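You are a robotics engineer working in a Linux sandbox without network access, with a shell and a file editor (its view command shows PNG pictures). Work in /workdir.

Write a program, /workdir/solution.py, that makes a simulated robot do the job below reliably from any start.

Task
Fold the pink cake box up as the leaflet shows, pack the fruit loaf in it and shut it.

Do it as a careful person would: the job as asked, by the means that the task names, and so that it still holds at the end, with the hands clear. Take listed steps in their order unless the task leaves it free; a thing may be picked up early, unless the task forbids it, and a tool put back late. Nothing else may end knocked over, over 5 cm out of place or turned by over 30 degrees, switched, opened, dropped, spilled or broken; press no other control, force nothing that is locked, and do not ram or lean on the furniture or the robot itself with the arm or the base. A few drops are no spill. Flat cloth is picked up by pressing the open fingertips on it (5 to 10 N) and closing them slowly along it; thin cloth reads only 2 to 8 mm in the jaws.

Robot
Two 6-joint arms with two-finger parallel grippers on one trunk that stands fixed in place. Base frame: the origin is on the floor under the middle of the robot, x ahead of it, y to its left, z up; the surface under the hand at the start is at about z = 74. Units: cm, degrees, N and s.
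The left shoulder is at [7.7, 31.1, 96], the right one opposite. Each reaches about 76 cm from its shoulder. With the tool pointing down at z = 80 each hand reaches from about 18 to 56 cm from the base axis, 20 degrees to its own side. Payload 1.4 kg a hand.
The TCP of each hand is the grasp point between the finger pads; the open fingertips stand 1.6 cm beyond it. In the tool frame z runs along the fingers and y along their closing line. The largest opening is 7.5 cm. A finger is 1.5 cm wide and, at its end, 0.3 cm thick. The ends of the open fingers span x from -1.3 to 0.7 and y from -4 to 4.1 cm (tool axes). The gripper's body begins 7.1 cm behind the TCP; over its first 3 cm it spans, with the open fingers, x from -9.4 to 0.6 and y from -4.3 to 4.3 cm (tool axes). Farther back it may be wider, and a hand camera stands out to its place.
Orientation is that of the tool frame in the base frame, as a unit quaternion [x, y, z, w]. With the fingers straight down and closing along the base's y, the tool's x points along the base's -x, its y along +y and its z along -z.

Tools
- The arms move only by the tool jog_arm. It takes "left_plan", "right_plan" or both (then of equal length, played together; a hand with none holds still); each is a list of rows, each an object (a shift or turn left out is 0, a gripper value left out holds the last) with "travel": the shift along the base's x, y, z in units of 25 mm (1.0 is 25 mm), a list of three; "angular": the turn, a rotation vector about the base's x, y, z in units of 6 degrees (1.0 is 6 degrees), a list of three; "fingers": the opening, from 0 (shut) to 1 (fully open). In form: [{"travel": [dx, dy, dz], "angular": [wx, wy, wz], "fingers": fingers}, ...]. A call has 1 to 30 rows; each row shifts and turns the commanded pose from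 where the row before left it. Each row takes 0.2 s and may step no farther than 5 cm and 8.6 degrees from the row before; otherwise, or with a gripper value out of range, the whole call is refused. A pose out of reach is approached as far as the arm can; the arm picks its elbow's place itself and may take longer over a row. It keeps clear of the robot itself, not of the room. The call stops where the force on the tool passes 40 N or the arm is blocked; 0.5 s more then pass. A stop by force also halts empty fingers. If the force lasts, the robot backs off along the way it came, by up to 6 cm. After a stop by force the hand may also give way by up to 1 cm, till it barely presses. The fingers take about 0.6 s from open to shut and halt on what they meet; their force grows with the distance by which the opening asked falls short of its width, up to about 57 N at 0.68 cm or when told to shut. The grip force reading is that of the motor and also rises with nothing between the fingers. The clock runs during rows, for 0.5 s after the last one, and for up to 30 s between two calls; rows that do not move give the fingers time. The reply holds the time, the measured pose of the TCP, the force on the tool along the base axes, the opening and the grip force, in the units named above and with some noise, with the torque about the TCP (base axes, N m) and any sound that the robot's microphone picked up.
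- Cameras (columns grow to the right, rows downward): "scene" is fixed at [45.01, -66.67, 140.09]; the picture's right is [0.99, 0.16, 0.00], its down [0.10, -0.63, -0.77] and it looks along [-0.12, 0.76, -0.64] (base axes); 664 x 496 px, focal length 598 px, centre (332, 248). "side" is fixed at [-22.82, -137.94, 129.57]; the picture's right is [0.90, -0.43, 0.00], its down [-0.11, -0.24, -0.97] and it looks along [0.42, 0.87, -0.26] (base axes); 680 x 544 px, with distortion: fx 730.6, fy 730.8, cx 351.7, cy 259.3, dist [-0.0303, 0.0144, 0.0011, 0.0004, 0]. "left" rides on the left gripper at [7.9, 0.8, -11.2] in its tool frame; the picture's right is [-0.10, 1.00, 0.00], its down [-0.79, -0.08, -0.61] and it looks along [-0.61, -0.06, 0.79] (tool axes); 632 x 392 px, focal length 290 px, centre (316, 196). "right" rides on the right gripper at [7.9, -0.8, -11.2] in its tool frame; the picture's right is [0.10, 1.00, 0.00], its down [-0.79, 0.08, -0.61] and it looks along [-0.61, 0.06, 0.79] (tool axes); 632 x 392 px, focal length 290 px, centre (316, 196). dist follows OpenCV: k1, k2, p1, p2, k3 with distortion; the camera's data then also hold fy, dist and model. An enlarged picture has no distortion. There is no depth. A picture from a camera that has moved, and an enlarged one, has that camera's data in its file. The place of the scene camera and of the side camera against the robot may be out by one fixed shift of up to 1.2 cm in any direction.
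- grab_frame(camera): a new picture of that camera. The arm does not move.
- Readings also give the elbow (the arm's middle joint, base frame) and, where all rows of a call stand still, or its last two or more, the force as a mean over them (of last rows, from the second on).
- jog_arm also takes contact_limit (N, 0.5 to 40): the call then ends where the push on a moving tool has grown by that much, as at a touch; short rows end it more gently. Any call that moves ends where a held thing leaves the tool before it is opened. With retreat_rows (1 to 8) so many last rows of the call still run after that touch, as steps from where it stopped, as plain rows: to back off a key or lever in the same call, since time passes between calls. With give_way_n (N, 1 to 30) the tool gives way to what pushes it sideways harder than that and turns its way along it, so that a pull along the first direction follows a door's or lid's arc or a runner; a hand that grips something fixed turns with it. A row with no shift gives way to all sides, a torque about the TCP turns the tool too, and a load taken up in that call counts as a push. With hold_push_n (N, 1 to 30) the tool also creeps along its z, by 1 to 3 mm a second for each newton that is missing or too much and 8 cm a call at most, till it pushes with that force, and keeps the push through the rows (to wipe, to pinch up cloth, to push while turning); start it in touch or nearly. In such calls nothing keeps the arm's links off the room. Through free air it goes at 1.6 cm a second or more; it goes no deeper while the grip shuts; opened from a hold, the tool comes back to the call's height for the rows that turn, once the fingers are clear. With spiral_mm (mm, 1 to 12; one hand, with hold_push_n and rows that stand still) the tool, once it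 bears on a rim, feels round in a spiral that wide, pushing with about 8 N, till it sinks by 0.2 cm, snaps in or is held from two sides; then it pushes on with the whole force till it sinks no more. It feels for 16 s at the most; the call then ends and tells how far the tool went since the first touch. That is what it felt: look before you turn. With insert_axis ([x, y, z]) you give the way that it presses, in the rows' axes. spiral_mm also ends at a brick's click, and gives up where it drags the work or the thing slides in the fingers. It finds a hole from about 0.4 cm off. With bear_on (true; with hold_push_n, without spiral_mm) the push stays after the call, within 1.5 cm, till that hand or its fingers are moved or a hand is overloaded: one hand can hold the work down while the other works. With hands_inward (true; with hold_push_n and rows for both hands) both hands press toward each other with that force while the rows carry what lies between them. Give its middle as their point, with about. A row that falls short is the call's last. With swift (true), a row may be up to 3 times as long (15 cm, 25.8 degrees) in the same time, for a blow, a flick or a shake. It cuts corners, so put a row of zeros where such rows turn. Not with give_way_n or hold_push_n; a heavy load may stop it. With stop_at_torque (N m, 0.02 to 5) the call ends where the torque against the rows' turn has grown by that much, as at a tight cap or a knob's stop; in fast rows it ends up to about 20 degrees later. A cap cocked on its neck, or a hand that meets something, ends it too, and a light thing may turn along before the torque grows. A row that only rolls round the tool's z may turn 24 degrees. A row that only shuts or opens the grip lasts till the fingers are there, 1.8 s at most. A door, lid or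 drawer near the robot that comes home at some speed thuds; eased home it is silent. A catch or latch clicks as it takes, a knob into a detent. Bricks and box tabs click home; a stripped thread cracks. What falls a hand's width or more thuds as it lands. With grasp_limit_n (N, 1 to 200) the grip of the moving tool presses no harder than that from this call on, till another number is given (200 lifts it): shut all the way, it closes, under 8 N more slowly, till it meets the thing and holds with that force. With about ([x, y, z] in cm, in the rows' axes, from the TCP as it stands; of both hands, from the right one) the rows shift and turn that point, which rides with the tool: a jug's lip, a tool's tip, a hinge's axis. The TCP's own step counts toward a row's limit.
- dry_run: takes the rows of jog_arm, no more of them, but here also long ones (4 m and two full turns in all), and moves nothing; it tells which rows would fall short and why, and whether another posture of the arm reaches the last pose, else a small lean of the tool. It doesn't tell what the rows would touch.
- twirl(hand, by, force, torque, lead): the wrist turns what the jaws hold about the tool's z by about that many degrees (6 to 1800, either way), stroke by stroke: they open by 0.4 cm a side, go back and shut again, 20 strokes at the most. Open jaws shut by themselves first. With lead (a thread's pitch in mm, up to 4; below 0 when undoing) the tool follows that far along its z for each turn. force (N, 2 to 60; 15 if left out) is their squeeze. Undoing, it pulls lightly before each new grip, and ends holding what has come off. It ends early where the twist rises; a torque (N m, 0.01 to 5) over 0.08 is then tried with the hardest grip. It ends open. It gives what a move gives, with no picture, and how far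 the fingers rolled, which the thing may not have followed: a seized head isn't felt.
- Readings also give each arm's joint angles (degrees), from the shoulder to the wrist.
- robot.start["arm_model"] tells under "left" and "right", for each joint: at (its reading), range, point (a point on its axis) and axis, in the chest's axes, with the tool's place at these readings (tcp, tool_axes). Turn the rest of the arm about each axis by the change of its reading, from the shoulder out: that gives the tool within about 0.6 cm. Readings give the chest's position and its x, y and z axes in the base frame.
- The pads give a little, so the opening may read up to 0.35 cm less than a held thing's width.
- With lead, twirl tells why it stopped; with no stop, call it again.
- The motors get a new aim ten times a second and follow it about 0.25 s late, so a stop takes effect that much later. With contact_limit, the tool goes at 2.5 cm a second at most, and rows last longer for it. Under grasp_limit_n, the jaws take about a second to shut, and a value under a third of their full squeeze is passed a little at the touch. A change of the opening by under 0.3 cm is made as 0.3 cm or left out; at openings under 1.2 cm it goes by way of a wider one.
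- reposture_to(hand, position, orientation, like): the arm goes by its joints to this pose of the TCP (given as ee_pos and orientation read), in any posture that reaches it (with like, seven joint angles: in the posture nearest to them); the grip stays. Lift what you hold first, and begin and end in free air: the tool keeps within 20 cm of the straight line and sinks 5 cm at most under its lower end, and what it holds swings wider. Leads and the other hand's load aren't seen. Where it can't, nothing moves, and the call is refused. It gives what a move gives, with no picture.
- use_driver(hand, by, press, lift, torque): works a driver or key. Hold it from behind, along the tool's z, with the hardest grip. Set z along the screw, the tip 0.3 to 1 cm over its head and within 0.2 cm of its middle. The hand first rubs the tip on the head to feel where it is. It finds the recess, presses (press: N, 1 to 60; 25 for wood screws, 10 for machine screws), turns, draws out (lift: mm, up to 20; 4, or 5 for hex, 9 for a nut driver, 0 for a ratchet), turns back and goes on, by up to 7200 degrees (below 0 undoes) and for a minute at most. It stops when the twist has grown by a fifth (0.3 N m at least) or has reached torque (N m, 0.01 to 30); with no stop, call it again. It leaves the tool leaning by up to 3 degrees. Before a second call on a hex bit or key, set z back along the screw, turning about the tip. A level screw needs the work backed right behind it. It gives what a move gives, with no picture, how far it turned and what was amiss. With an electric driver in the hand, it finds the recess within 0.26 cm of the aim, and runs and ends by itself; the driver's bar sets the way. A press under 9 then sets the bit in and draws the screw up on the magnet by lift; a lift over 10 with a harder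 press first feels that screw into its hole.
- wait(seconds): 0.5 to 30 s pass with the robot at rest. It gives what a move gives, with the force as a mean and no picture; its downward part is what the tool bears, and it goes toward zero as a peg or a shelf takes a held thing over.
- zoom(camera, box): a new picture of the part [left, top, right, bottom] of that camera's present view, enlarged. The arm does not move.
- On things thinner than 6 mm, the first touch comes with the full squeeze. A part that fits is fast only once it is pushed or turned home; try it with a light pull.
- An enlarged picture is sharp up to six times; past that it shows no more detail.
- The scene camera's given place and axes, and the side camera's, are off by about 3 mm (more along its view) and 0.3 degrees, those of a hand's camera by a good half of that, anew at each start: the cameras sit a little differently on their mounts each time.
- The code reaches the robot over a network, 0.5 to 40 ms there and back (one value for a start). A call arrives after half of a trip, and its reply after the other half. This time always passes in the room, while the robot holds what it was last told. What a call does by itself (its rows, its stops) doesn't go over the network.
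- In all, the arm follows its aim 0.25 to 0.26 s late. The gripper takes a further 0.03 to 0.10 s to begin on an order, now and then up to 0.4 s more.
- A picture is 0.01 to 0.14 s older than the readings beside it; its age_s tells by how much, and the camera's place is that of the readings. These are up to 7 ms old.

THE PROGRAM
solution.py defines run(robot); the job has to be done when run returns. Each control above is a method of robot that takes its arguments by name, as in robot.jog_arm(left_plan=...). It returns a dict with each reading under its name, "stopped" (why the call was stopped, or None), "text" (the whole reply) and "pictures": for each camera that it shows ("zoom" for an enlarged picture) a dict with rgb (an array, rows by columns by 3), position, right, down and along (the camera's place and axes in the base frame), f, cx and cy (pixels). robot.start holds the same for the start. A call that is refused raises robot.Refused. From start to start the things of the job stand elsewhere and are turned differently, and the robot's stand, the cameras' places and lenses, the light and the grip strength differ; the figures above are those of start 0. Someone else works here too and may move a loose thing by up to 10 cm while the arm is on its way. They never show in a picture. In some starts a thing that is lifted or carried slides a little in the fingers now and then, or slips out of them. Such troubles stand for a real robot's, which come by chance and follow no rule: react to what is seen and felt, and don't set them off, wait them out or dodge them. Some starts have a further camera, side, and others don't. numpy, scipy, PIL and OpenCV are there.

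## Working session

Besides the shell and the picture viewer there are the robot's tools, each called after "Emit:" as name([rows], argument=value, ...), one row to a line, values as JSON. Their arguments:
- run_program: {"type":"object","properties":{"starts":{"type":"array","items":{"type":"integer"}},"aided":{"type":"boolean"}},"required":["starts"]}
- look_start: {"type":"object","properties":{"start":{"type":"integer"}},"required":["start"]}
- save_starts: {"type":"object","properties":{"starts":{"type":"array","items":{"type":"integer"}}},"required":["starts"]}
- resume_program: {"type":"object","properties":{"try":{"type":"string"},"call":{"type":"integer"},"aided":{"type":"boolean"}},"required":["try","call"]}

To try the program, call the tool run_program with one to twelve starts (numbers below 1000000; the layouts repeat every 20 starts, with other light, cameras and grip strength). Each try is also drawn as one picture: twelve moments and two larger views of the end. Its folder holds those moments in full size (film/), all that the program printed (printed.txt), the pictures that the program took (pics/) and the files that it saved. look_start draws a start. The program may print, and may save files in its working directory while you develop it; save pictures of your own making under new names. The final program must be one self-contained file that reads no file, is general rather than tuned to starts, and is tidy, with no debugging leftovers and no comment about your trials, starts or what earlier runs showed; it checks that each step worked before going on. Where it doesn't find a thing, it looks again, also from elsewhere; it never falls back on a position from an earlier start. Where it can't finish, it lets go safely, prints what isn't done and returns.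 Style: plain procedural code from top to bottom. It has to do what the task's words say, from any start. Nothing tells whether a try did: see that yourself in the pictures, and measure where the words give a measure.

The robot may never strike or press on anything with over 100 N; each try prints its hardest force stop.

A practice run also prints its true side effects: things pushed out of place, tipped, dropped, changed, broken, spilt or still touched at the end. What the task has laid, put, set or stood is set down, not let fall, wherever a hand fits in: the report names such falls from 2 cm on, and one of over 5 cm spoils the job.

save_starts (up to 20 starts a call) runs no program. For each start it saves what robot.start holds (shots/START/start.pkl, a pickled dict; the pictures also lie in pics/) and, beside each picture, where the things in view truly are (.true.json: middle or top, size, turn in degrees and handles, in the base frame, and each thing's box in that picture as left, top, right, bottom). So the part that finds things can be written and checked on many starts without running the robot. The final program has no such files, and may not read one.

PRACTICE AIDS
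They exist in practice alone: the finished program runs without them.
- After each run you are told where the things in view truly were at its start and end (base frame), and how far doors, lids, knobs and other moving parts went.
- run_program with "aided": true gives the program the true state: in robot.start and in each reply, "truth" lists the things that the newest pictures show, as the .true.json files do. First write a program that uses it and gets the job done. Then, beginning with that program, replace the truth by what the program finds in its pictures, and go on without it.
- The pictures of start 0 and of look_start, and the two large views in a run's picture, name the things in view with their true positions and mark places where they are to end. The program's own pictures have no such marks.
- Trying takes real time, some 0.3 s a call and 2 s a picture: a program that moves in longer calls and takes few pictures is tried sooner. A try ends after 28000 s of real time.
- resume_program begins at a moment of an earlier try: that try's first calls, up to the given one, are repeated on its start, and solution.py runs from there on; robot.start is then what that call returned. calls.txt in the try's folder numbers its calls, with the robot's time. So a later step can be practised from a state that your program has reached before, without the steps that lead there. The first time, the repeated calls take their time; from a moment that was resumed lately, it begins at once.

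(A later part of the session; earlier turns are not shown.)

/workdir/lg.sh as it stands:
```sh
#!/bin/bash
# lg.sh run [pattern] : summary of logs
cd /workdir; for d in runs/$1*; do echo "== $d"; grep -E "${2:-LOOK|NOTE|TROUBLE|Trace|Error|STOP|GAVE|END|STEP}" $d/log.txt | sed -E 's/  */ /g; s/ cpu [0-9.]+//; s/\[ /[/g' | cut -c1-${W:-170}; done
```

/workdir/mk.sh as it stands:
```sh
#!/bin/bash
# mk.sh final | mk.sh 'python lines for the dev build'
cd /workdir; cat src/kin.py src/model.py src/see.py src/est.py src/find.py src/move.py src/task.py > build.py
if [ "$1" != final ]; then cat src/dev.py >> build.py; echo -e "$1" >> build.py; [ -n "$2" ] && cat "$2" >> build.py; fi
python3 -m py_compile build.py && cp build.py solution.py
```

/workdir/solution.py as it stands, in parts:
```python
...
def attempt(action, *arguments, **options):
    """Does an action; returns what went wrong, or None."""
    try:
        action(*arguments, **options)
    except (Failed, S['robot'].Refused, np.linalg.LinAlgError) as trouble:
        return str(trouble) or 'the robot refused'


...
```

Emit:
run_program(starts=[102,106,108], aided=true)

```text
start 102: the program ran to its end; ended at 737 s after 437 calls; force stops 0; side effects: none; picture: runs/102_start102/film.png
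truly, at the start (base frame, cm): pink cake box middle [42.2, 16.2, 74.1], turned -52.0 degrees; fruit loaf middle [34.4, -3.3, 75.5], turned -133.0 degrees; pink cake box inside top [42.4, 16.3, 74.3], turned -52.0 degrees; pink cake box left side middle [35.9, 24.3, 74.1], turned to -0.0 degrees (shut 90.0, open 0.0); pink cake box left back ear middle [42.0, 29.1, 74.1], turned to 0.0 degrees (shut 90.0, open 0.0); pink cake box left front ear middle [29.8, 19.5, 74.1], turned to -0.0 degrees (shut 90.0, open 0.0); pink cake box inner wall middle [31.4, 7.7, 74.1], turned to -0.0 degrees (shut 90.0, open 0.0); pink cake box wall top middle [33.7, 9.5, 74.1], turned to -0.0 degrees (shut 90.0, open 0.0); pink cake box left lid wing middle [48.8, 32.7, 74.1], turned to 0.0 degrees (shut 90.0, open 0.0); pink cake box right front ear middle [42.5, 3.3, 74.1], turned to -0.0 degrees (shut 90.0, open 0.0); pink cake box front wall middle [36.1, 11.4, 74.1], turned to -0.0 degrees (shut 90.0, open 0.0); pink cake box back wall middle [48.4, 21.0, 74.1], turned to -0.0 degrees (shut 90.0, open 0.0); pink cake box lid middle [54.1, 25.5, 74.1], turned to -0.0 degrees (shut 90.0, open 0.0); pink cake box right side middle [48.6, 8.1, 74.1], turned to -0.0 degrees (shut 90.0, open 0.0); pink cake box lid flap middle [59.5, 29.7, 74.1], turned to -0.0 degrees (shut 90.0, open 0.0); pink cake box right back ear middle [54.7, 12.9, 74.1], turned to 0.0 degrees (shut 90.0, open 0.0)
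truly, at the end (base frame, cm): pink cake box middle [32.5, -2.2, 74.1], turned -4.0 degrees; pink cake box front wall middle [32.2, -7.3, 76.8], turned to 89.5 degrees (shut 90.0, open 0.0); pink cake box wall top middle [32.2, -7.0, 79.5], turned to 89.2 degrees (shut 90.0, open 0.0); pink cake box inner wall middle [32.2, -6.6, 76.8], turned to 90.0 degrees (shut 90.0, open 0.0); pink cake box lid flap middle [32.2, -6.2, 77.1], turned to 86.3 degrees (shut 90.0, open 0.0); pink cake box left side middle [24.8, -1.7, 76.8], turned to 89.7 degrees (shut 90.0, open 0.0); pink cake box left lid wing middle [25.4, -1.2, 77.6], turned to 91.1 degrees (shut 90.0, open 0.0); pink cake box lid middle [32.5, -1.5, 79.4], turned to 93.4 degrees (shut 90.0, open 0.0); pink cake box right side middle [40.1, -2.6, 76.8], turned to 89.7 degrees (shut 90.0, open 0.0); pink cake box right lid wing middle [39.7, -2.1, 77.6], turned to 91.6 degrees (shut 90.0, open 0.0); pink cake box left back ear middle [28.1, 3.0, 76.8], turned to 89.5 degrees (shut 90.0, open 0.0); pink cake box back wall middle [32.8, 3.1, 76.8], turned to 87.7 degrees (shut 90.0, open 0.0); pink cake box right back ear middle [37.5, 2.4, 76.8], turned to 89.5 degrees (shut 90.0, open 0.0)
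truly, parts that move: pink cake box left side turns from 90 (shut) to 0 (open) degrees: -0 at the start, -0 to 145.3 on the way, 89.7 at the end; pink cake box left back ear turns from 90 (shut) to 0 (open) degrees: 0 at the start, -25.2 to 149.3 on the way, 89.5 at the end; pink cake box left front ear turns from 90 (shut) to 0 (open) degrees: -0 at the start, -25.2 to 149.6 on the way, 89.6 at the end; pink cake box inner wall turns from 90 (shut) to 0 (open) degrees: -0 at the start, -0 to 109.7 on the way, 90 at the end; pink cake box wall top turns from 90 (shut) to 0 (open) degrees: -0 at the start, -0 to 98.5 on the way, 89.2 at the end; pink cake box left lid wing turns from 90 (shut) to 0 (open) degrees: 0 at the start, 0 to 154.9 on the way, 91.1 at the end; pink cake box right front ear turns from 90 (shut) to 0 (open) degrees: -0 at the start, -27.9 to 149.6 on the way, 89.6 at the end; pink cake box front wall turns from 90 (shut) to 0 (open) degrees: -0 at the start, -1 to 90.6 on the way, 89.5 at the end

start 106: the program ran to its end; ended at 755 s after 449 calls; force stops 0; side effects: none; picture: runs/102_start106/film.png
truly, at the start (base frame, cm): pink cake box middle [38.0, 15.2, 74.1], turned -89.0 degrees; fruit loaf middle [38.8, -6.2, 75.5], turned -116.0 degrees; pink cake box inside top [38.2, 15.2, 74.3], turned -89.0 degrees; pink cake box left front ear middle [30.0, 25.3, 74.1], turned to -0.0 degrees (shut 90.0, open 0.0); pink cake box left side middle [37.7, 25.5, 74.1], turned to -0.0 degrees (shut 90.0, open 0.0); pink cake box front wall middle [30.2, 15.0, 74.1], turned to -0.0 degrees (shut 90.0, open 0.0); pink cake box wall top middle [27.2, 14.9, 74.1], turned to -0.0 degrees (shut 90.0, open 0.0);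 pink cake box inner wall middle [24.2, 14.8, 74.1], turned to -0.0 degrees (shut 90.0, open 0.0); pink cake box left back ear middle [45.5, 25.7, 74.1], turned to 0.0 degrees (shut 90.0, open 0.0); pink cake box back wall middle [45.8, 15.4, 74.1], turned to -0.0 degrees (shut 90.0, open 0.0); pink cake box right front ear middle [30.5, 4.7, 74.1], turned to -0.0 degrees (shut 90.0, open 0.0); pink cake box right side middle [38.2, 4.9, 74.1], turned to -0.0 degrees (shut 90.0, open 0.0); pink cake box left lid wing middle [53.1, 24.6, 74.1], turned to 0.0 degrees (shut 90.0, open 0.0); pink cake box lid middle [53.1, 15.6, 74.1], turned to -0.0 degrees (shut 90.0, open 0.0); pink cake box right back ear middle [46.0, 5.1, 74.1], turned to 0.0 degrees (shut 90.0, open 0.0); pink cake box right lid wing middle [53.6, 6.6, 74.1], turned to 0.0 degrees (shut 90.0, open 0.0)
truly, at the end (base frame, cm): pink cake box middle [32.9, -2.2, 74.1], turned -4.0 degrees; fruit loaf middle [32.3, -2.2, 75.8], turned 177.0 degrees; pink cake box wall top middle [32.6, -7.1, 79.5], turned to 85.0 degrees (shut 90.0, open 0.0); pink cake box front wall middle [32.6, -7.4, 76.8], turned to 89.5 degrees (shut 90.0, open 0.0); pink cake box inner wall middle [32.6, -6.7, 76.9], turned to 94.2 degrees (shut 90.0, open 0.0); pink cake box lid flap middle [32.7, -6.2, 77.1], turned to 86.5 degrees (shut 90.0, open 0.0); pink cake box left side middle [25.3, -1.7, 76.8], turned to 89.7 degrees (shut 90.0, open 0.0); pink cake box left lid wing middle [25.8, -1.3, 77.6], turned to 91.9 degrees (shut 90.0, open 0.0); pink cake box lid middle [33.0, -1.5, 79.4], turned to 93.2 degrees (shut 90.0, open 0.0); pink cake box right side middle [40.6, -2.7, 76.8], turned to 89.7 degrees (shut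 90.0, open 0.0); pink cake box right lid wing middle [40.1, -2.2, 77.6], turned to 92.8 degrees (shut 90.0, open 0.0); pink cake box left back ear middle [28.5, 2.9, 76.8], turned to 89.5 degrees (shut 90.0, open 0.0); pink cake box back wall middle [33.3, 3.0, 76.8], turned to 87.7 degrees (shut 90.0, open 0.0); pink cake box right back ear middle [38.0, 2.3, 76.8], turned to 89.5 degrees (shut 90.0, open 0.0)
truly, parts that move: pink cake box left front ear turns from 90 (shut) to 0 (open) degrees: -0 at the start, -22.9 to 143.2 on the way, 89.6 at the end; pink cake box left side turns from 90 (shut) to 0 (open) degrees: -0 at the start, -0 to 144.5 on the way, 89.7 at the end; pink cake box front wall turns from 90 (shut) to 0 (open) degrees: -0 at the start, -1.2 to 90.6 on the way, 89.5 at the end; pink cake box wall top turns from 90 (shut) to 0 (open) degrees: -0 at the start, -0 to 97.3 on the way, 85 at the end; pink cake box inner wall turns from 90 (shut) to 0 (open) degrees: -0 at the start, -0 to 109.1 on the way, 94.2 at the end; pink cake box left back ear turns from 90 (shut) to 0 (open) degrees: 0 at the start, -22.9 to 154 on the way, 89.5 at the end; pink cake box back wall turns from 90 (shut) to 0 (open) degrees: -0 at the start, -0.3 to 90.5 on the way, 87.7 at the end; pink cake box right front ear turns from 90 (shut) to 0 (open) degrees: -0 at the start, -31 to 149.2 on the way, 89.6 at the end

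start 108: the program ran to its end; ended at 746 s after 444 calls; force stops 0; side effects: none; picture: runs/102_start108/film.png
truly, at the start (base frame, cm): pink cake box middle [31.9, 8.3, 74.1], turned -175.0 degrees; fruit loaf middle [30.1, -27.4, 75.5], turned 171.0 degrees; pink cake box inside top [31.9, 8.1, 74.3], turned -175.0 degrees; pink cake box front wall middle [31.2, 16.1, 74.1], turned to -0.0 degrees (shut 90.0, open 0.0); pink cake box back wall middle [32.6, 0.5, 74.1], turned to -0.0 degrees (shut 90.0, open 0.0); pink cake box right side middle [21.6, 7.3, 74.1], turned to -0.0 degrees (shut 90.0, open 0.0); pink cake box wall top middle [30.9, 19.0, 74.1], turned to -0.0 degrees (shut 90.0, open 0.0); pink cake box left side middle [42.2, 9.2, 74.1], turned to -0.0 degrees (shut 90.0, open 0.0); pink cake box right front ear middle [20.9, 15.0, 74.1], turned to -0.0 degrees (shut 90.0, open 0.0); pink cake box right back ear middle [22.4, -0.4, 74.1], turned to 0.0 degrees (shut 90.0, open 0.0); pink cake box inner wall middle [30.6, 22.0, 74.1], turned to 0.0 degrees (shut 90.0, open 0.0); pink cake box lid flap middle [33.9, -13.6, 74.1], turned to -0.0 degrees (shut 90.0, open 0.0); pink cake box left front ear middle [41.4, 16.9, 74.1], turned to -0.0 degrees (shut 90.0, open 0.0); pink cake box lid middle [33.3, -6.8, 74.1], turned to -0.0 degrees (shut 90.0, open 0.0); pink cake box left back ear middle [42.9, 1.5, 74.1], turned to 0.0 degrees (shut 90.0, open 0.0); pink cake box right lid wing middle [24.4, -7.9, 74.1], turned to 0.0 degrees (shut 90.0, open 0.0)
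truly, at the end (base frame, cm): pink cake box middle [33.4, -2.1, 74.1], turned -3.0 degrees; fruit loaf middle [33.5, -2.2, 75.8], turned 177.0 degrees; pink cake box inside top [33.4, -2.0, 74.3], turned -3.0 degrees; pink cake box front wall middle [33.2, -7.3, 76.8], turned to 89.5 degrees (shut 90.0, open 0.0); pink cake box wall top middle [33.2, -7.0, 79.5], turned to 88.6 degrees (shut 90.0, open 0.0); pink cake box inner wall middle [33.2, -6.6, 76.8], turned to 90.6 degrees (shut 90.0, open 0.0); pink cake box lid flap middle [33.2, -6.1, 77.1], turned to 86.4 degrees (shut 90.0, open 0.0); pink cake box left side middle [25.7, -1.8, 76.8], turned to 89.7 degrees (shut 90.0, open 0.0); pink cake box left lid wing middle [26.2, -1.3, 77.6], turned to 90.5 degrees (shut 90.0, open 0.0); pink cake box lid middle [33.4, -1.4, 79.4], turned to 93.3 degrees (shut 90.0, open 0.0); pink cake box right side middle [41.1, -2.5, 76.8], turned to 89.7 degrees (shut 90.0, open 0.0); pink cake box right lid wing middle [40.6, -2.0, 77.6], turned to 91.5 degrees (shut 90.0, open 0.0); pink cake box left back ear middle [28.9, 2.9, 76.8], turned to 89.5 degrees (shut 90.0, open 0.0); pink cake box back wall middle [33.6, 3.1, 76.8], turned to 87.7 degrees (shut 90.0, open 0.0); pink cake box right back ear middle [38.3, 2.5, 76.8], turned to 89.5 degrees (shut 90.0, open 0.0)
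truly, parts that move: pink cake box front wall turns from 90 (shut) to 0 (open) degrees: -0 at the start, -0.4 to 90.6 on the way, 89.5 at the end; pink cake box back wall turns from 90 (shut) to 0 (open) degrees: -0 at the start, -0.3 to 90.5 on the way, 87.7 at the end; pink cake box right side turns from 90 (shut) to 0 (open) degrees: -0 at the start, -0 to 147 on the way, 89.7 at the end; pink cake box wall top turns from 90 (shut) to 0 (open) degrees: -0 at the start, -0.1 to 97.7 on the way, 88.6 at the end; pink cake box left side turns from 90 (shut) to 0 (open) degrees: -0 at the start, -0 to 143.3 on the way, 89.7 at the end; pink cake box right front ear turns from 90 (shut) to 0 (open) degrees: -0 at the start, -28.4 to 147.8 on the way, 89.6 at the end; pink cake box right back ear turns from 90 (shut) to 0 (open) degrees: 0 at the start, -28.3 to 151.3 on the way, 89.5 at the end; pink cake box inner wall turns from 90 (shut) to 0 (open) degrees: 0 at the start, 0 to 99.4 on the way, 90.6 at the end
```

```bash
cd /workdir && ./lg.sh 102 'TROUBLE|Trace|Error|END|FINI|GAVE' | cut -c1-330
./mk.sh final && md5sum solution.py && diff old/solution_100.py solution.py
```

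```text
== runs/102_start102
FINISHED
END back 88 bearL 90 bearR 90 fearL 90 fearR 90 flap 86 front 90 inner 90 lid 93 sideL 90 sideR 90 top 89 wingL 91 wingR 92 box [32.5 -2.2 -4. ] loaf [32.6 -2.1 177. 1.8]
== runs/102_start106
FINISHED
END back 88 bearL 90 bearR 90 fearL 90 fearR 90 flap 86 front 90 inner 94 lid 93 sideL 90 sideR 90 top 85 wingL 92 wingR 93 box [32.9 -2.2 -4. ] loaf [32.3 -2.2 177. 1.8]
== runs/102_start108
FINISHED
END back 88 bearL 90 bearR 90 fearL 90 fearR 90 flap 86 front 90 inner 91 lid 93 sideL 90 sideR 90 top 89 wingL 90 wingR 92 box [33.4 -2.1 -3. ] loaf [33.5 -2.2 177. 1.8]
57b58c2e5f81aac8a1bc366dc5ebf0ae  solution.py
828c828
<         return next((raised(T, dz) for dz in np.linspace(lift, 0, 8) if reaches(hand, raised(T, dz))), T)
---
>         return next((raised(T, dz) for dz in np.linspace(lift, 0, 8) if reaches(hand, raised(T, dz + 0.3))), T)
946a947,957
> def along_table(hand, track):
>     """The poses of a hand whose fingertips follow points on the card. It leans to its shoulder as far as its reach needs,
>     and far out the left hand turns its body away from the leaflet."""
>     facings = np.interp(track[:, 0], [34, 41], [180, 155 if hand == 'left' else 180])
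>     for lean in range(0, 40, 8):
>         path = [over(*p, CARD, facing, lean, swing(hand, *p) + 180) for p, facing in zip(track, facings)]
>         if reaches(hand, *(raised(T, 5) for T in path)):
>             break
>     return path
> 
> 
949c960
<     paths = {h: [over(*p, CARD, 155 if h == 'left' else 180) for p in t] for h, t in tracks.items()}
---
>     paths = {h: along_table(h, t) for h, t in tracks.items()}
1120c1131
<         return sided(s, [-3.1, 9.4, z], -108, 17, 194)
---
>         return sided(s, [-3.1, 9.4, z], -108, 17 + 0.8 * z, 194)
1415c1426,1427
<     move({'left': path}, 3, width={'left': 7}, push={'left': np.outer([3, 3.5, 6, 10], DOWN)}, ref=TIP + [0.6, 3.5, 0])
---
>     # The shut lid may stop the arm; the look afterwards tells whether the press has worked.
>     attempt(move, {'left': path}, 3, width={'left': 7}, push={'left': np.outer([3, 3.5, 6, 10], DOWN)}, ref=TIP + [0.6, 3.5, 0])
```

Emit:
run_program(starts=[110,111,112,113,114,115,116,117,118,119,122,124])

```text
start 110: the program ran to its end; ended at 723 s after 431 calls; force stops 0; side effects: none; picture: runs/103_start110/film.png
truly, at the start (base frame, cm): pink cake box middle [42.2, 12.0, 74.1], turned -116.0 degrees; fruit loaf middle [39.1, -9.3, 75.5], turned -171.0 degrees; pink cake box inside top [42.4, 12.0, 74.3], turned -116.0 degrees; pink cake box inner wall middle [29.8, 18.0, 74.1], turned to 0.0 degrees (shut 90.0, open 0.0); pink cake box wall top middle [32.5, 16.7, 74.1], turned to -0.0 degrees (shut 90.0, open 0.0); pink cake box left front ear middle [39.7, 24.7, 74.1], turned to -0.0 degrees (shut 90.0, open 0.0); pink cake box front wall middle [35.2, 15.4, 74.1], turned to -0.0 degrees (shut 90.0, open 0.0); pink cake box left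 side middle [46.7, 21.3, 74.1], turned to -0.0 degrees (shut 90.0, open 0.0); pink cake box right front ear middle [30.7, 6.1, 74.1], turned to -0.0 degrees (shut 90.0, open 0.0); pink cake box right side middle [37.7, 2.8, 74.1], turned to -0.0 degrees (shut 90.0, open 0.0); pink cake box left back ear middle [53.7, 17.9, 74.1], turned to 0.0 degrees (shut 90.0, open 0.0); pink cake box right back ear middle [44.7, -0.6, 74.1], turned to 0.0 degrees (shut 90.0, open 0.0); pink cake box back wall middle [49.3, 8.6, 74.1], turned to -0.0 degrees (shut 90.0, open 0.0); pink cake box right lid wing middle [52.1, -2.7, 74.1], turned to 0.0 degrees (shut 90.0, open 0.0); pink cake box left lid wing middle [60.0, 13.5, 74.1], turned to 0.0 degrees (shut 90.0, open 0.0); pink cake box lid middle [55.8, 5.5, 74.1], turned to -0.0 degrees (shut 90.0, open 0.0)
truly, at the end (base frame, cm): pink cake box middle [32.7, -2.8, 74.1], turned -4.0 degrees; fruit loaf middle [32.7, -2.6, 75.8], turned 178.0 degrees; pink cake box wall top middle [32.4, -7.6, 79.4], turned to 90.8 degrees (shut 90.0, open 0.0); pink cake box front wall middle [32.4, -7.9, 76.8], turned to 89.5 degrees (shut 90.0, open 0.0); pink cake box inner wall middle [32.4, -7.2, 76.8], turned to 88.4 degrees (shut 90.0, open 0.0); pink cake box lid flap middle [32.5, -6.8, 77.1], turned to 86.3 degrees (shut 90.0, open 0.0); pink cake box lid middle [32.8, -2.1, 79.4], turned to 93.4 degrees (shut 90.0, open 0.0); pink cake box left side middle [25.1, -2.3, 76.8], turned to 90.0 degrees (shut 90.0, open 0.0); pink cake box left lid wing middle [25.6, -1.8, 77.6], turned to 90.9 degrees (shut 90.0, open 0.0); pink cake box right side middle [40.4, -3.2, 76.8], turned to 89.7 degrees (shut 90.0, open 0.0); pink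 cake box right lid wing middle [39.9, -2.7, 77.6], turned to 91.7 degrees (shut 90.0, open 0.0); pink cake box left back ear middle [28.3, 2.4, 76.8], turned to 89.6 degrees (shut 90.0, open 0.0); pink cake box back wall middle [33.0, 2.5, 76.8], turned to 87.7 degrees (shut 90.0, open 0.0); pink cake box right back ear middle [37.7, 1.8, 76.8], turned to 89.5 degrees (shut 90.0, open 0.0)
truly, parts that move: pink cake box inner wall turns from 90 (shut) to 0 (open) degrees: 0 at the start, 0 to 107.8 on the way, 88.4 at the end; pink cake box wall top turns from 90 (shut) to 0 (open) degrees: -0 at the start, -0 to 97.7 on the way, 90.8 at the end; pink cake box left front ear turns from 90 (shut) to 0 (open) degrees: -0 at the start, -27.9 to 144.1 on the way, 89.6 at the end; pink cake box front wall turns from 90 (shut) to 0 (open) degrees: -0 at the start, -1.3 to 90.6 on the way, 89.5 at the end; pink cake box left side turns from 90 (shut) to 0 (open) degrees: -0 at the start, -0 to 146.3 on the way, 90 at the end; pink cake box right front ear turns from 90 (shut) to 0 (open) degrees: -0 at the start, -40.1 to 145.9 on the way, 89.6 at the end; pink cake box right side turns from 90 (shut) to 0 (open) degrees: -0 at the start, -0 to 149.7 on the way, 89.7 at the end; pink cake box left back ear turns from 90 (shut) to 0 (open) degrees: 0 at the start, -27.9 to 155.5 on the way, 89.6 at the end
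The box is folded, packed and shut.

start 111: the program ran to its end; ended at 782 s after 463 calls; force stops 1, the hardest at 40 N; side effects: none; picture: runs/103_start111/film.png
truly, at the start (base frame, cm): pink cake box middle [35.8, 15.4, 74.1], turned -114.0 degrees; fruit loaf middle [37.1, -12.5, 75.5], turned -129.0 degrees; pink cake box inside top [36.0, 15.3, 74.3], turned -114.0 degrees; pink cake box left front ear middle [33.0, 27.9, 74.1], turned to -0.0 degrees (shut 90.0, open 0.0); pink cake box left side middle [40.1, 24.8, 74.1], turned to -0.0 degrees (shut 90.0, open 0.0); pink cake box front wall middle [28.7, 18.6, 74.1], turned to -0.0 degrees (shut 90.0, open 0.0); pink cake box left back ear middle [47.1, 21.6, 74.1], turned to 0.0 degrees (shut 90.0, open 0.0); pink cake box wall top middle [26.0, 19.8, 74.1], turned to -0.0 degrees (shut 90.0, open 0.0); pink cake box inner wall middle [23.3, 21.0, 74.1], turned to -0.0 degrees (shut 90.0, open 0.0); pink cake box back wall middle [43.0, 12.1, 74.1], turned to -0.0 degrees (shut 90.0, open 0.0); pink cake box left lid wing middle [53.5, 17.2, 74.1], turned to 0.0 degrees (shut 90.0, open 0.0); pink cake box right front ear middle [24.5, 9.2, 74.1], turned to -0.0 degrees (shut 90.0, open 0.0); pink cake box right side middle [31.6, 6.0, 74.1], turned to -0.0 degrees (shut 90.0, open 0.0); pink cake box lid middle [49.6, 9.1, 74.1], turned to -0.0 degrees (shut 90.0, open 0.0); pink cake box right back ear middle [38.6, 2.8, 74.1], turned to 0.0 degrees (shut 90.0, open 0.0); cake box leaflet middle [64.9, 40.3, 87.3], turned -85.0 degrees
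truly, at the end (base frame, cm): pink cake box middle [31.5, -1.8, 74.1], turned -4.0 degrees; fruit loaf middle [31.6, -1.9, 75.8], turned 177.0 degrees; pink cake box wall top middle [31.2, -6.6, 79.5], turned to 80.2 degrees (shut 90.0, open 0.0); pink cake box front wall middle [31.2, -6.9, 76.8], turned to 89.5 degrees (shut 90.0, open 0.0); pink cake box inner wall middle [31.3, -6.2, 76.9], turned to 98.9 degrees (shut 90.0, open 0.0); pink cake box lid flap middle [31.3, -5.8, 77.1], turned to 86.4 degrees (shut 90.0, open 0.0); pink cake box left side middle [23.9, -1.3, 76.8], turned to 89.8 degrees (shut 90.0, open 0.0); pink cake box lid middle [31.6, -1.1, 79.4], turned to 93.4 degrees (shut 90.0, open 0.0); pink cake box left lid wing middle [24.4, -0.8, 77.6], turned to 90.0 degrees (shut 90.0, open 0.0); pink cake box right side middle [39.2, -2.3, 76.8], turned to 89.8 degrees (shut 90.0, open 0.0); pink cake box right lid wing middle [38.7, -1.7, 77.6], turned to 91.3 degrees (shut 90.0, open 0.0); pink cake box left back ear middle [27.1, 3.4, 76.8], turned to 89.5 degrees (shut 90.0, open 0.0); pink cake box back wall middle [31.9, 3.5, 76.8], turned to 87.7 degrees (shut 90.0, open 0.0); pink cake box right back ear middle [36.6, 2.8, 76.8], turned to 89.5 degrees (shut 90.0, open 0.0)
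truly, parts that move: pink cake box left front ear turns from 90 (shut) to 0 (open) degrees: -0 at the start, -21.6 to 145.4 on the way, 89.6 at the end; pink cake box left side turns from 90 (shut) to 0 (open) degrees: -0 at the start, -0 to 144 on the way, 89.8 at the end; pink cake box front wall turns from 90 (shut) to 0 (open) degrees: -0 at the start, -2.2 to 90.6 on the way, 89.5 at the end; pink cake box left back ear turns from 90 (shut) to 0 (open) degrees: 0 at the start, -21.6 to 153.5 on the way, 89.5 at the end; pink cake box wall top turns from 90 (shut) to 0 (open) degrees: -0 at the start, -0 to 97.5 on the way, 80.2 at the end; pink cake box inner wall turns from 90 (shut) to 0 (open) degrees: -0 at the start, -0 to 109.6 on the way, 98.9 at the end; pink cake box back wall turns from 90 (shut) to 0 (open) degrees: -0 at the start, -0.3 to 90.5 on the way, 87.7 at the end; pink cake box left lid wing turns from 90 (shut) to 0 (open) degrees: 0 at the start, 0 to 154.5 on the way, 90 at the end
The box is folded, packed and shut.

start 112: the program ran to its end; ended at 723 s after 434 calls; force stops 0; side effects: none; picture: runs/103_start112/film.png
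truly, at the start (base frame, cm): pink cake box middle [33.1, 9.8, 74.1], turned -123.0 degrees; fruit loaf middle [35.7, -21.8, 75.5], turned -139.0 degrees; pink cake box inside top [33.2, 9.7, 74.3], turned -123.0 degrees; pink cake box left side middle [38.7, 18.4, 74.1], turned to -0.0 degrees (shut 90.0, open 0.0); pink cake box left front ear middle [32.2, 22.6, 74.1], turned to -0.0 degrees (shut 90.0, open 0.0); pink cake box left back ear middle [45.2, 14.2, 74.1], turned to 0.0 degrees (shut 90.0, open 0.0); pink cake box front wall middle [26.5, 14.0, 74.1], turned to -0.0 degrees (shut 90.0, open 0.0); pink cake box wall top middle [24.0, 15.6, 74.1], turned to -0.0 degrees (shut 90.0, open 0.0); pink cake box back wall middle [39.7, 5.5, 74.1], turned to -0.0 degrees (shut 90.0, open 0.0); pink cake box right lid wing middle [41.1, -6.1, 74.1], turned to 0.0 degrees (shut 90.0, open 0.0); pink cake box inner wall middle [21.5, 17.2, 74.1], turned to -0.0 degrees (shut 90.0, open 0.0); pink cake box right back ear middle [34.0, -3.1, 74.1], turned to 0.0 degrees (shut 90.0, open 0.0); pink cake box left lid wing middle [50.9, 9.0, 74.1], turned to 0.0 degrees (shut 90.0, open 0.0); pink cake box right side middle [27.5, 1.1, 74.1], turned to -0.0 degrees (shut 90.0, open 0.0); pink cake box lid middle [45.8, 1.6, 74.1], turned to -0.0 degrees (shut 90.0, open 0.0); pink cake box right front ear middle [21.0, 5.3, 74.1], turned to -0.0 degrees (shut 90.0, open 0.0)
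truly, at the end (base frame, cm): pink cake box middle [32.9, -2.3, 74.1], turned -3.0 degrees; pink cake box front wall middle [32.6, -7.5, 76.8], turned to 89.5 degrees (shut 90.0, open 0.0); pink cake box wall top middle [32.6, -7.2, 79.5], turned to 89.3 degrees (shut 90.0, open 0.0); pink cake box inner wall middle [32.6, -6.8, 76.8], turned to 89.9 degrees (shut 90.0, open 0.0); pink cake box lid flap middle [32.7, -6.4, 77.1], turned to 86.6 degrees (shut 90.0, open 0.0); pink cake box left side middle [25.3, -1.9, 76.8], turned to 89.9 degrees (shut 90.0, open 0.0); pink cake box lid middle [33.0, -1.6, 79.4], turned to 93.1 degrees (shut 90.0, open 0.0); pink cake box left lid wing middle [25.8, -1.4, 77.6], turned to 91.7 degrees (shut 90.0, open 0.0); pink cake box right side middle [40.6, -2.8, 76.8], turned to 89.7 degrees (shut 90.0, open 0.0); pink cake box right lid wing middle [40.0, -2.3, 77.6], turned to 92.7 degrees (shut 90.0, open 0.0); pink cake box left back ear middle [28.5, 2.8, 76.8], turned to 89.7 degrees (shut 90.0, open 0.0); pink cake box back wall middle [33.2, 2.9, 76.8], turned to 87.7 degrees (shut 90.0, open 0.0); pink cake box right back ear middle [37.9, 2.2, 76.8], turned to 89.5 degrees (shut 90.0, open 0.0)
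truly, parts that move: pink cake box left side turns from 90 (shut) to 0 (open) degrees: -0 at the start, -0 to 145 on the way, 89.9 at the end; pink cake box left front ear turns from 90 (shut) to 0 (open) degrees: -0 at the start, -24.4 to 144.1 on the way, 89.6 at the end; pink cake box left back ear turns from 90 (shut) to 0 (open) degrees: 0 at the start, -24.3 to 158.4 on the way, 89.7 at the end; pink cake box front wall turns from 90 (shut) to 0 (open) degrees: -0 at the start, -0.8 to 90.8 on the way, 89.5 at the end; pink cake box wall top turns from 90 (shut) to 0 (open) degrees: -0 at the start, -0 to 97.6 on the way, 89.3 at the end; pink cake box back wall turns from 90 (shut) to 0 (open) degrees: -0 at the start, -0.9 to 90.5 on the way, 87.7 at the end; pink cake box right lid wing turns from 90 (shut) to 0 (open) degrees: 0 at the start, 0 to 156.6 on the way, 92.7 at the end; pink cake box inner wall turns from 90 (shut) to 0 (open) degrees: -0 at the start, -0 to 108.3 on the way, 89.9 at the end
The box is folded, packed and shut.

start 113: the program ran to its end; ended at 985 s after 609 calls; force stops 2, the hardest at 48 N; side effects: fruit loaf was dropped, not set down; fruit loaf was let fall 6 cm into its place; picture: runs/103_start113/film.png
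truly, at the start (base frame, cm): pink cake box middle [40.8, 23.2, 74.1], turned 28.0 degrees; fruit loaf middle [42.0, -4.2, 75.5], turned -97.0 degrees; pink cake box inside top [40.7, 23.4, 74.3], turned 28.0 degrees; pink cake box lid middle [33.6, 36.5, 74.1], turned to -0.0 degrees (shut 90.0, open 0.0); pink cake box left lid wing middle [25.6, 32.5, 74.1], turned to 0.0 degrees (shut 90.0, open 0.0); pink cake box back wall middle [37.1, 30.1, 74.1], turned to -0.0 degrees (shut 90.0, open 0.0); pink cake box left back ear middle [28.1, 25.2, 74.1], turned to 0.0 degrees (shut 90.0, open 0.0); pink cake box lid flap middle [30.4, 42.5, 74.1], turned to -0.0 degrees (shut 90.0, open 0.0); pink cake box right lid wing middle [41.4, 41.0, 74.1], turned to 0.0 degrees (shut 90.0, open 0.0); pink cake box left side middle [31.8, 18.3, 74.1], turned to -0.0 degrees (shut 90.0, open 0.0); pink cake box right back ear middle [46.2, 35.0, 74.1], turned to 0.0 degrees (shut 90.0, open 0.0); pink cake box right side middle [49.9, 28.2, 74.1], turned to -0.0 degrees (shut 90.0, open 0.0); pink cake box front wall middle [44.6, 16.4, 74.1], turned to -0.0 degrees (shut 90.0, open 0.0); pink cake box left front ear middle [35.5, 11.5, 74.1], turned to -0.0 degrees (shut 90.0, open 0.0); pink cake box wall top middle [46.0, 13.7, 74.1], turned to -0.0 degrees (shut 90.0, open 0.0); pink cake box right front ear middle [53.6, 21.3, 74.1], turned to -0.0 degrees (shut 90.0, open 0.0)
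truly, at the end (base frame, cm): pink cake box middle [32.7, -4.7, 75.6], turned -3.0 degrees; fruit loaf middle [33.2, -12.1, 75.5], turned 177.0 degrees; pink cake box inside top [32.7, -4.5, 75.7], turned -3.0 degrees; pink cake box wall top middle [32.5, -7.8, 82.1], turned to 91.8 degrees (shut 90.0, open 0.0); pink cake box front wall middle [32.5, -8.9, 79.6], turned to 89.5 degrees (shut 90.0, open 0.0); pink cake box inner wall middle [32.5, -8.2, 79.4], turned to 87.4 degrees (shut 90.0, open 0.0); pink cake box lid flap middle [33.9, 13.9, 81.8], turned to 65.8 degrees (shut 90.0, open 0.0); pink cake box left side middle [25.1, -3.5, 78.2], turned to 89.6 degrees (shut 90.0, open 0.0); pink cake box right side middle [40.4, -4.4, 78.2], turned to 89.9 degrees (shut 90.0, open 0.0); pink cake box left lid wing middle [26.5, 9.5, 79.6], turned to 93.0 degrees (shut 90.0, open 0.0); pink cake box left back ear middle [28.3, 0.9, 76.8], turned to 92.1 degrees (shut 90.0, open 0.0); pink cake box right back ear middle [37.8, 0.6, 76.7], turned to 86.1 degrees (shut 90.0, open 0.0); pink cake box lid middle [33.6, 9.5, 77.9], turned to -0.9 degrees (shut 90.0, open 0.0); pink cake box back wall middle [33.2, 2.7, 75.2], turned to 39.0 degrees (shut 90.0, open 0.0); pink cake box right lid wing middle [40.7, 8.6, 79.6], turned to 91.8 degrees (shut 90.0, open 0.0)
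truly, parts that move: pink cake box lid turns from 90 (shut) to 0 (open) degrees: -0 at the start, -1 to 6.3 on the way, -0.9 at the end; pink cake box left lid wing turns from 90 (shut) to 0 (open) degrees: 0 at the start, 0 to 156.8 on the way, 93 at the end; pink cake box back wall turns from 90 (shut) to 0 (open) degrees: -0 at the start, -6.8 to 90.5 on the way, 39 at the end; pink cake box left back ear turns from 90 (shut) to 0 (open) degrees: 0 at the start, -26.5 to 156.1 on the way, 92.1 at the end; pink cake box lid flap turns from 90 (shut) to 0 (open) degrees: -0 at the start, -17.4 to 112.4 on the way, 65.8 at the end; pink cake box right lid wing turns from 90 (shut) to 0 (open) degrees: 0 at the start, 0 to 156 on the way, 91.8 at the end; pink cake box left side turns from 90 (shut) to 0 (open) degrees: -0 at the start, -0 to 145.8 on the way, 89.6 at the end; pink cake box right back ear turns from 90 (shut) to 0 (open) degrees: 0 at the start, -22.1 to 148.8 on the way, 86.1 at the end
Could not pack the loaf: stopped in row 2 (right hand): the force on the tool passed its limit at 48 N (the readings are from after the stop); the commanded pose is now the measured one. Not done: pack the loaf, shut the lid.

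start 114: the program ran to its end; ended at 746 s after 439 calls; force stops 0; side effects: none; picture: runs/103_start114/film.png
truly, at the start (base frame, cm): pink cake box middle [36.1, 15.7, 74.1], turned -2.0 degrees; fruit loaf middle [31.9, -8.1, 75.5], turned 22.0 degrees; pink cake box inside top [36.1, 15.9, 74.3], turned -2.0 degrees; pink cake box inner wall middle [35.6, 2.0, 74.1], turned to 0.0 degrees (shut 90.0, open 0.0); pink cake box left front ear middle [25.5, 8.4, 74.1], turned to -0.0 degrees (shut 90.0, open 0.0); pink cake box wall top middle [35.7, 4.9, 74.1], turned to -0.0 degrees (shut 90.0, open 0.0); pink cake box front wall middle [35.8, 7.9, 74.1], turned to -0.0 degrees (shut 90.0, open 0.0); pink cake box left back ear middle [26.1, 23.9, 74.1], turned to 0.0 degrees (shut 90.0, open 0.0); pink cake box back wall middle [36.4, 23.5, 74.1], turned to -0.0 degrees (shut 90.0, open 0.0); pink cake box left lid wing middle [27.7, 31.4, 74.1], turned to 0.0 degrees (shut 90.0, open 0.0); pink cake box lid middle [36.7, 30.8, 74.1], turned to -0.0 degrees (shut 90.0, open 0.0); pink cake box left side middle [25.8, 16.1, 74.1], turned to -0.0 degrees (shut 90.0, open 0.0); pink cake box lid flap middle [36.9, 37.7, 74.1], turned to -0.0 degrees (shut 90.0, open 0.0); pink cake box right back ear middle [46.7, 23.1, 74.1], turned to 0.0 degrees (shut 90.0, open 0.0); pink cake box right lid wing middle [45.7, 30.7, 74.1], turned to 0.0 degrees (shut 90.0, open 0.0); pink cake box right front ear middle [46.1, 7.6, 74.1], turned to -0.0 degrees (shut 90.0, open 0.0)
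truly, at the end (base frame, cm): pink cake box middle [32.5, -1.9, 74.1], turned -4.0 degrees; fruit loaf middle [32.2, -1.9, 75.8], turned -4.0 degrees; pink cake box inside top [32.5, -1.8, 74.3], turned -4.0 degrees; pink cake box wall top middle [32.2, -6.8, 79.4], turned to 90.8 degrees (shut 90.0, open 0.0); pink cake box front wall middle [32.2, -7.1, 76.8], turned to 89.5 degrees (shut 90.0, open 0.0); pink cake box inner wall middle [32.2, -6.4, 76.8], turned to 88.4 degrees (shut 90.0, open 0.0); pink cake box lid flap middle [32.2, -5.9, 76.7], turned to 83.9 degrees (shut 90.0, open 0.0); pink cake box left side middle [24.9, -1.4, 76.8], turned to 90.0 degrees (shut 90.0, open 0.0); pink cake box lid middle [32.6, -1.2, 79.2], turned to 95.8 degrees (shut 90.0, open 0.0); pink cake box left lid wing middle [25.4, -0.8, 77.3], turned to 91.4 degrees (shut 90.0, open 0.0); pink cake box right side middle [40.2, -2.5, 76.8], turned to 90.0 degrees (shut 90.0, open 0.0); pink cake box left back ear middle [28.2, 3.3, 76.8], turned to 89.5 degrees (shut 90.0, open 0.0); pink cake box right lid wing middle [39.7, -1.9, 77.3], turned to 91.2 degrees (shut 90.0, open 0.0); pink cake box back wall middle [32.9, 3.3, 76.8], turned to 87.8 degrees (shut 90.0, open 0.0); pink cake box right back ear middle [37.6, 2.6, 76.8], turned to 89.5 degrees (shut 90.0, open 0.0)
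truly, parts that move: pink cake box inner wall turns from 90 (shut) to 0 (open) degrees: 0 at the start, 0 to 106.3 on the way, 88.4 at the end; pink cake box left front ear turns from 90 (shut) to 0 (open) degrees: -0 at the start, -27.9 to 146.5 on the way, 89.6 at the end; pink cake box wall top turns from 90 (shut) to 0 (open) degrees: -0 at the start, -0.1 to 97.6 on the way, 90.8 at the end; pink cake box front wall turns from 90 (shut) to 0 (open) degrees: -0 at the start, -1.6 to 90.6 on the way, 89.5 at the end; pink cake box left back ear turns from 90 (shut) to 0 (open) degrees: 0 at the start, -27.9 to 155.4 on the way, 89.5 at the end; pink cake box back wall turns from 90 (shut) to 0 (open) degrees: -0 at the start, -0.6 to 90.5 on the way, 87.8 at the end; pink cake box left lid wing turns from 90 (shut) to 0 (open) degrees: 0 at the start, 0 to 155.7 on the way, 91.4 at the end; pink cake box lid turns from 90 (shut) to 0 (open) degrees: -0 at the start, -3.1 to 95.9 on the way, 95.8 at the end
The box is folded, packed and shut.

start 115: the program ran to its end; ended at 749 s after 438 calls; force stops 0; side effects: none; picture: runs/103_start115/film.png
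truly, at the start (base frame, cm): pink cake box middle [30.6, 15.3, 74.1], turned -166.0 degrees; fruit loaf middle [34.6, -16.1, 75.5], turned -110.0 degrees; pink cake box inside top [30.7, 15.1, 74.3], turned -166.0 degrees; pink cake box right lid wing middle [25.6, -1.8, 74.1], turned to 0.0 degrees (shut 90.0, open 0.0); pink cake box lid middle [34.3, 0.6, 74.1], turned to -0.0 degrees (shut 90.0, open 0.0); pink cake box right back ear middle [22.5, 5.3, 74.1], turned to 0.0 degrees (shut 90.0, open 0.0); pink cake box lid flap middle [35.9, -6.0, 74.1], turned to -0.0 degrees (shut 90.0, open 0.0); pink cake box back wall middle [32.5, 7.7, 74.1], turned to -0.0 degrees (shut 90.0, open 0.0); pink cake box front wall middle [28.8, 22.9, 74.1], turned to -0.0 degrees (shut 90.0, open 0.0); pink cake box wall top middle [28.0, 25.8, 74.1], turned to -0.0 degrees (shut 90.0, open 0.0); pink cake box right side middle [20.6, 12.8, 74.1], turned to -0.0 degrees (shut 90.0, open 0.0); pink cake box left lid wing middle [43.1, 2.5, 74.1], turned to 0.0 degrees (shut 90.0, open 0.0); pink cake box right front ear middle [18.8, 20.3, 74.1], turned to -0.0 degrees (shut 90.0, open 0.0); pink cake box inner wall middle [27.3, 28.7, 74.1], turned to 0.0 degrees (shut 90.0, open 0.0); pink cake box left side middle [40.6, 17.8, 74.1], turned to -0.0 degrees (shut 90.0, open 0.0); pink cake box left front ear middle [38.8, 25.3, 74.1], turned to -0.0 degrees (shut 90.0, open 0.0)
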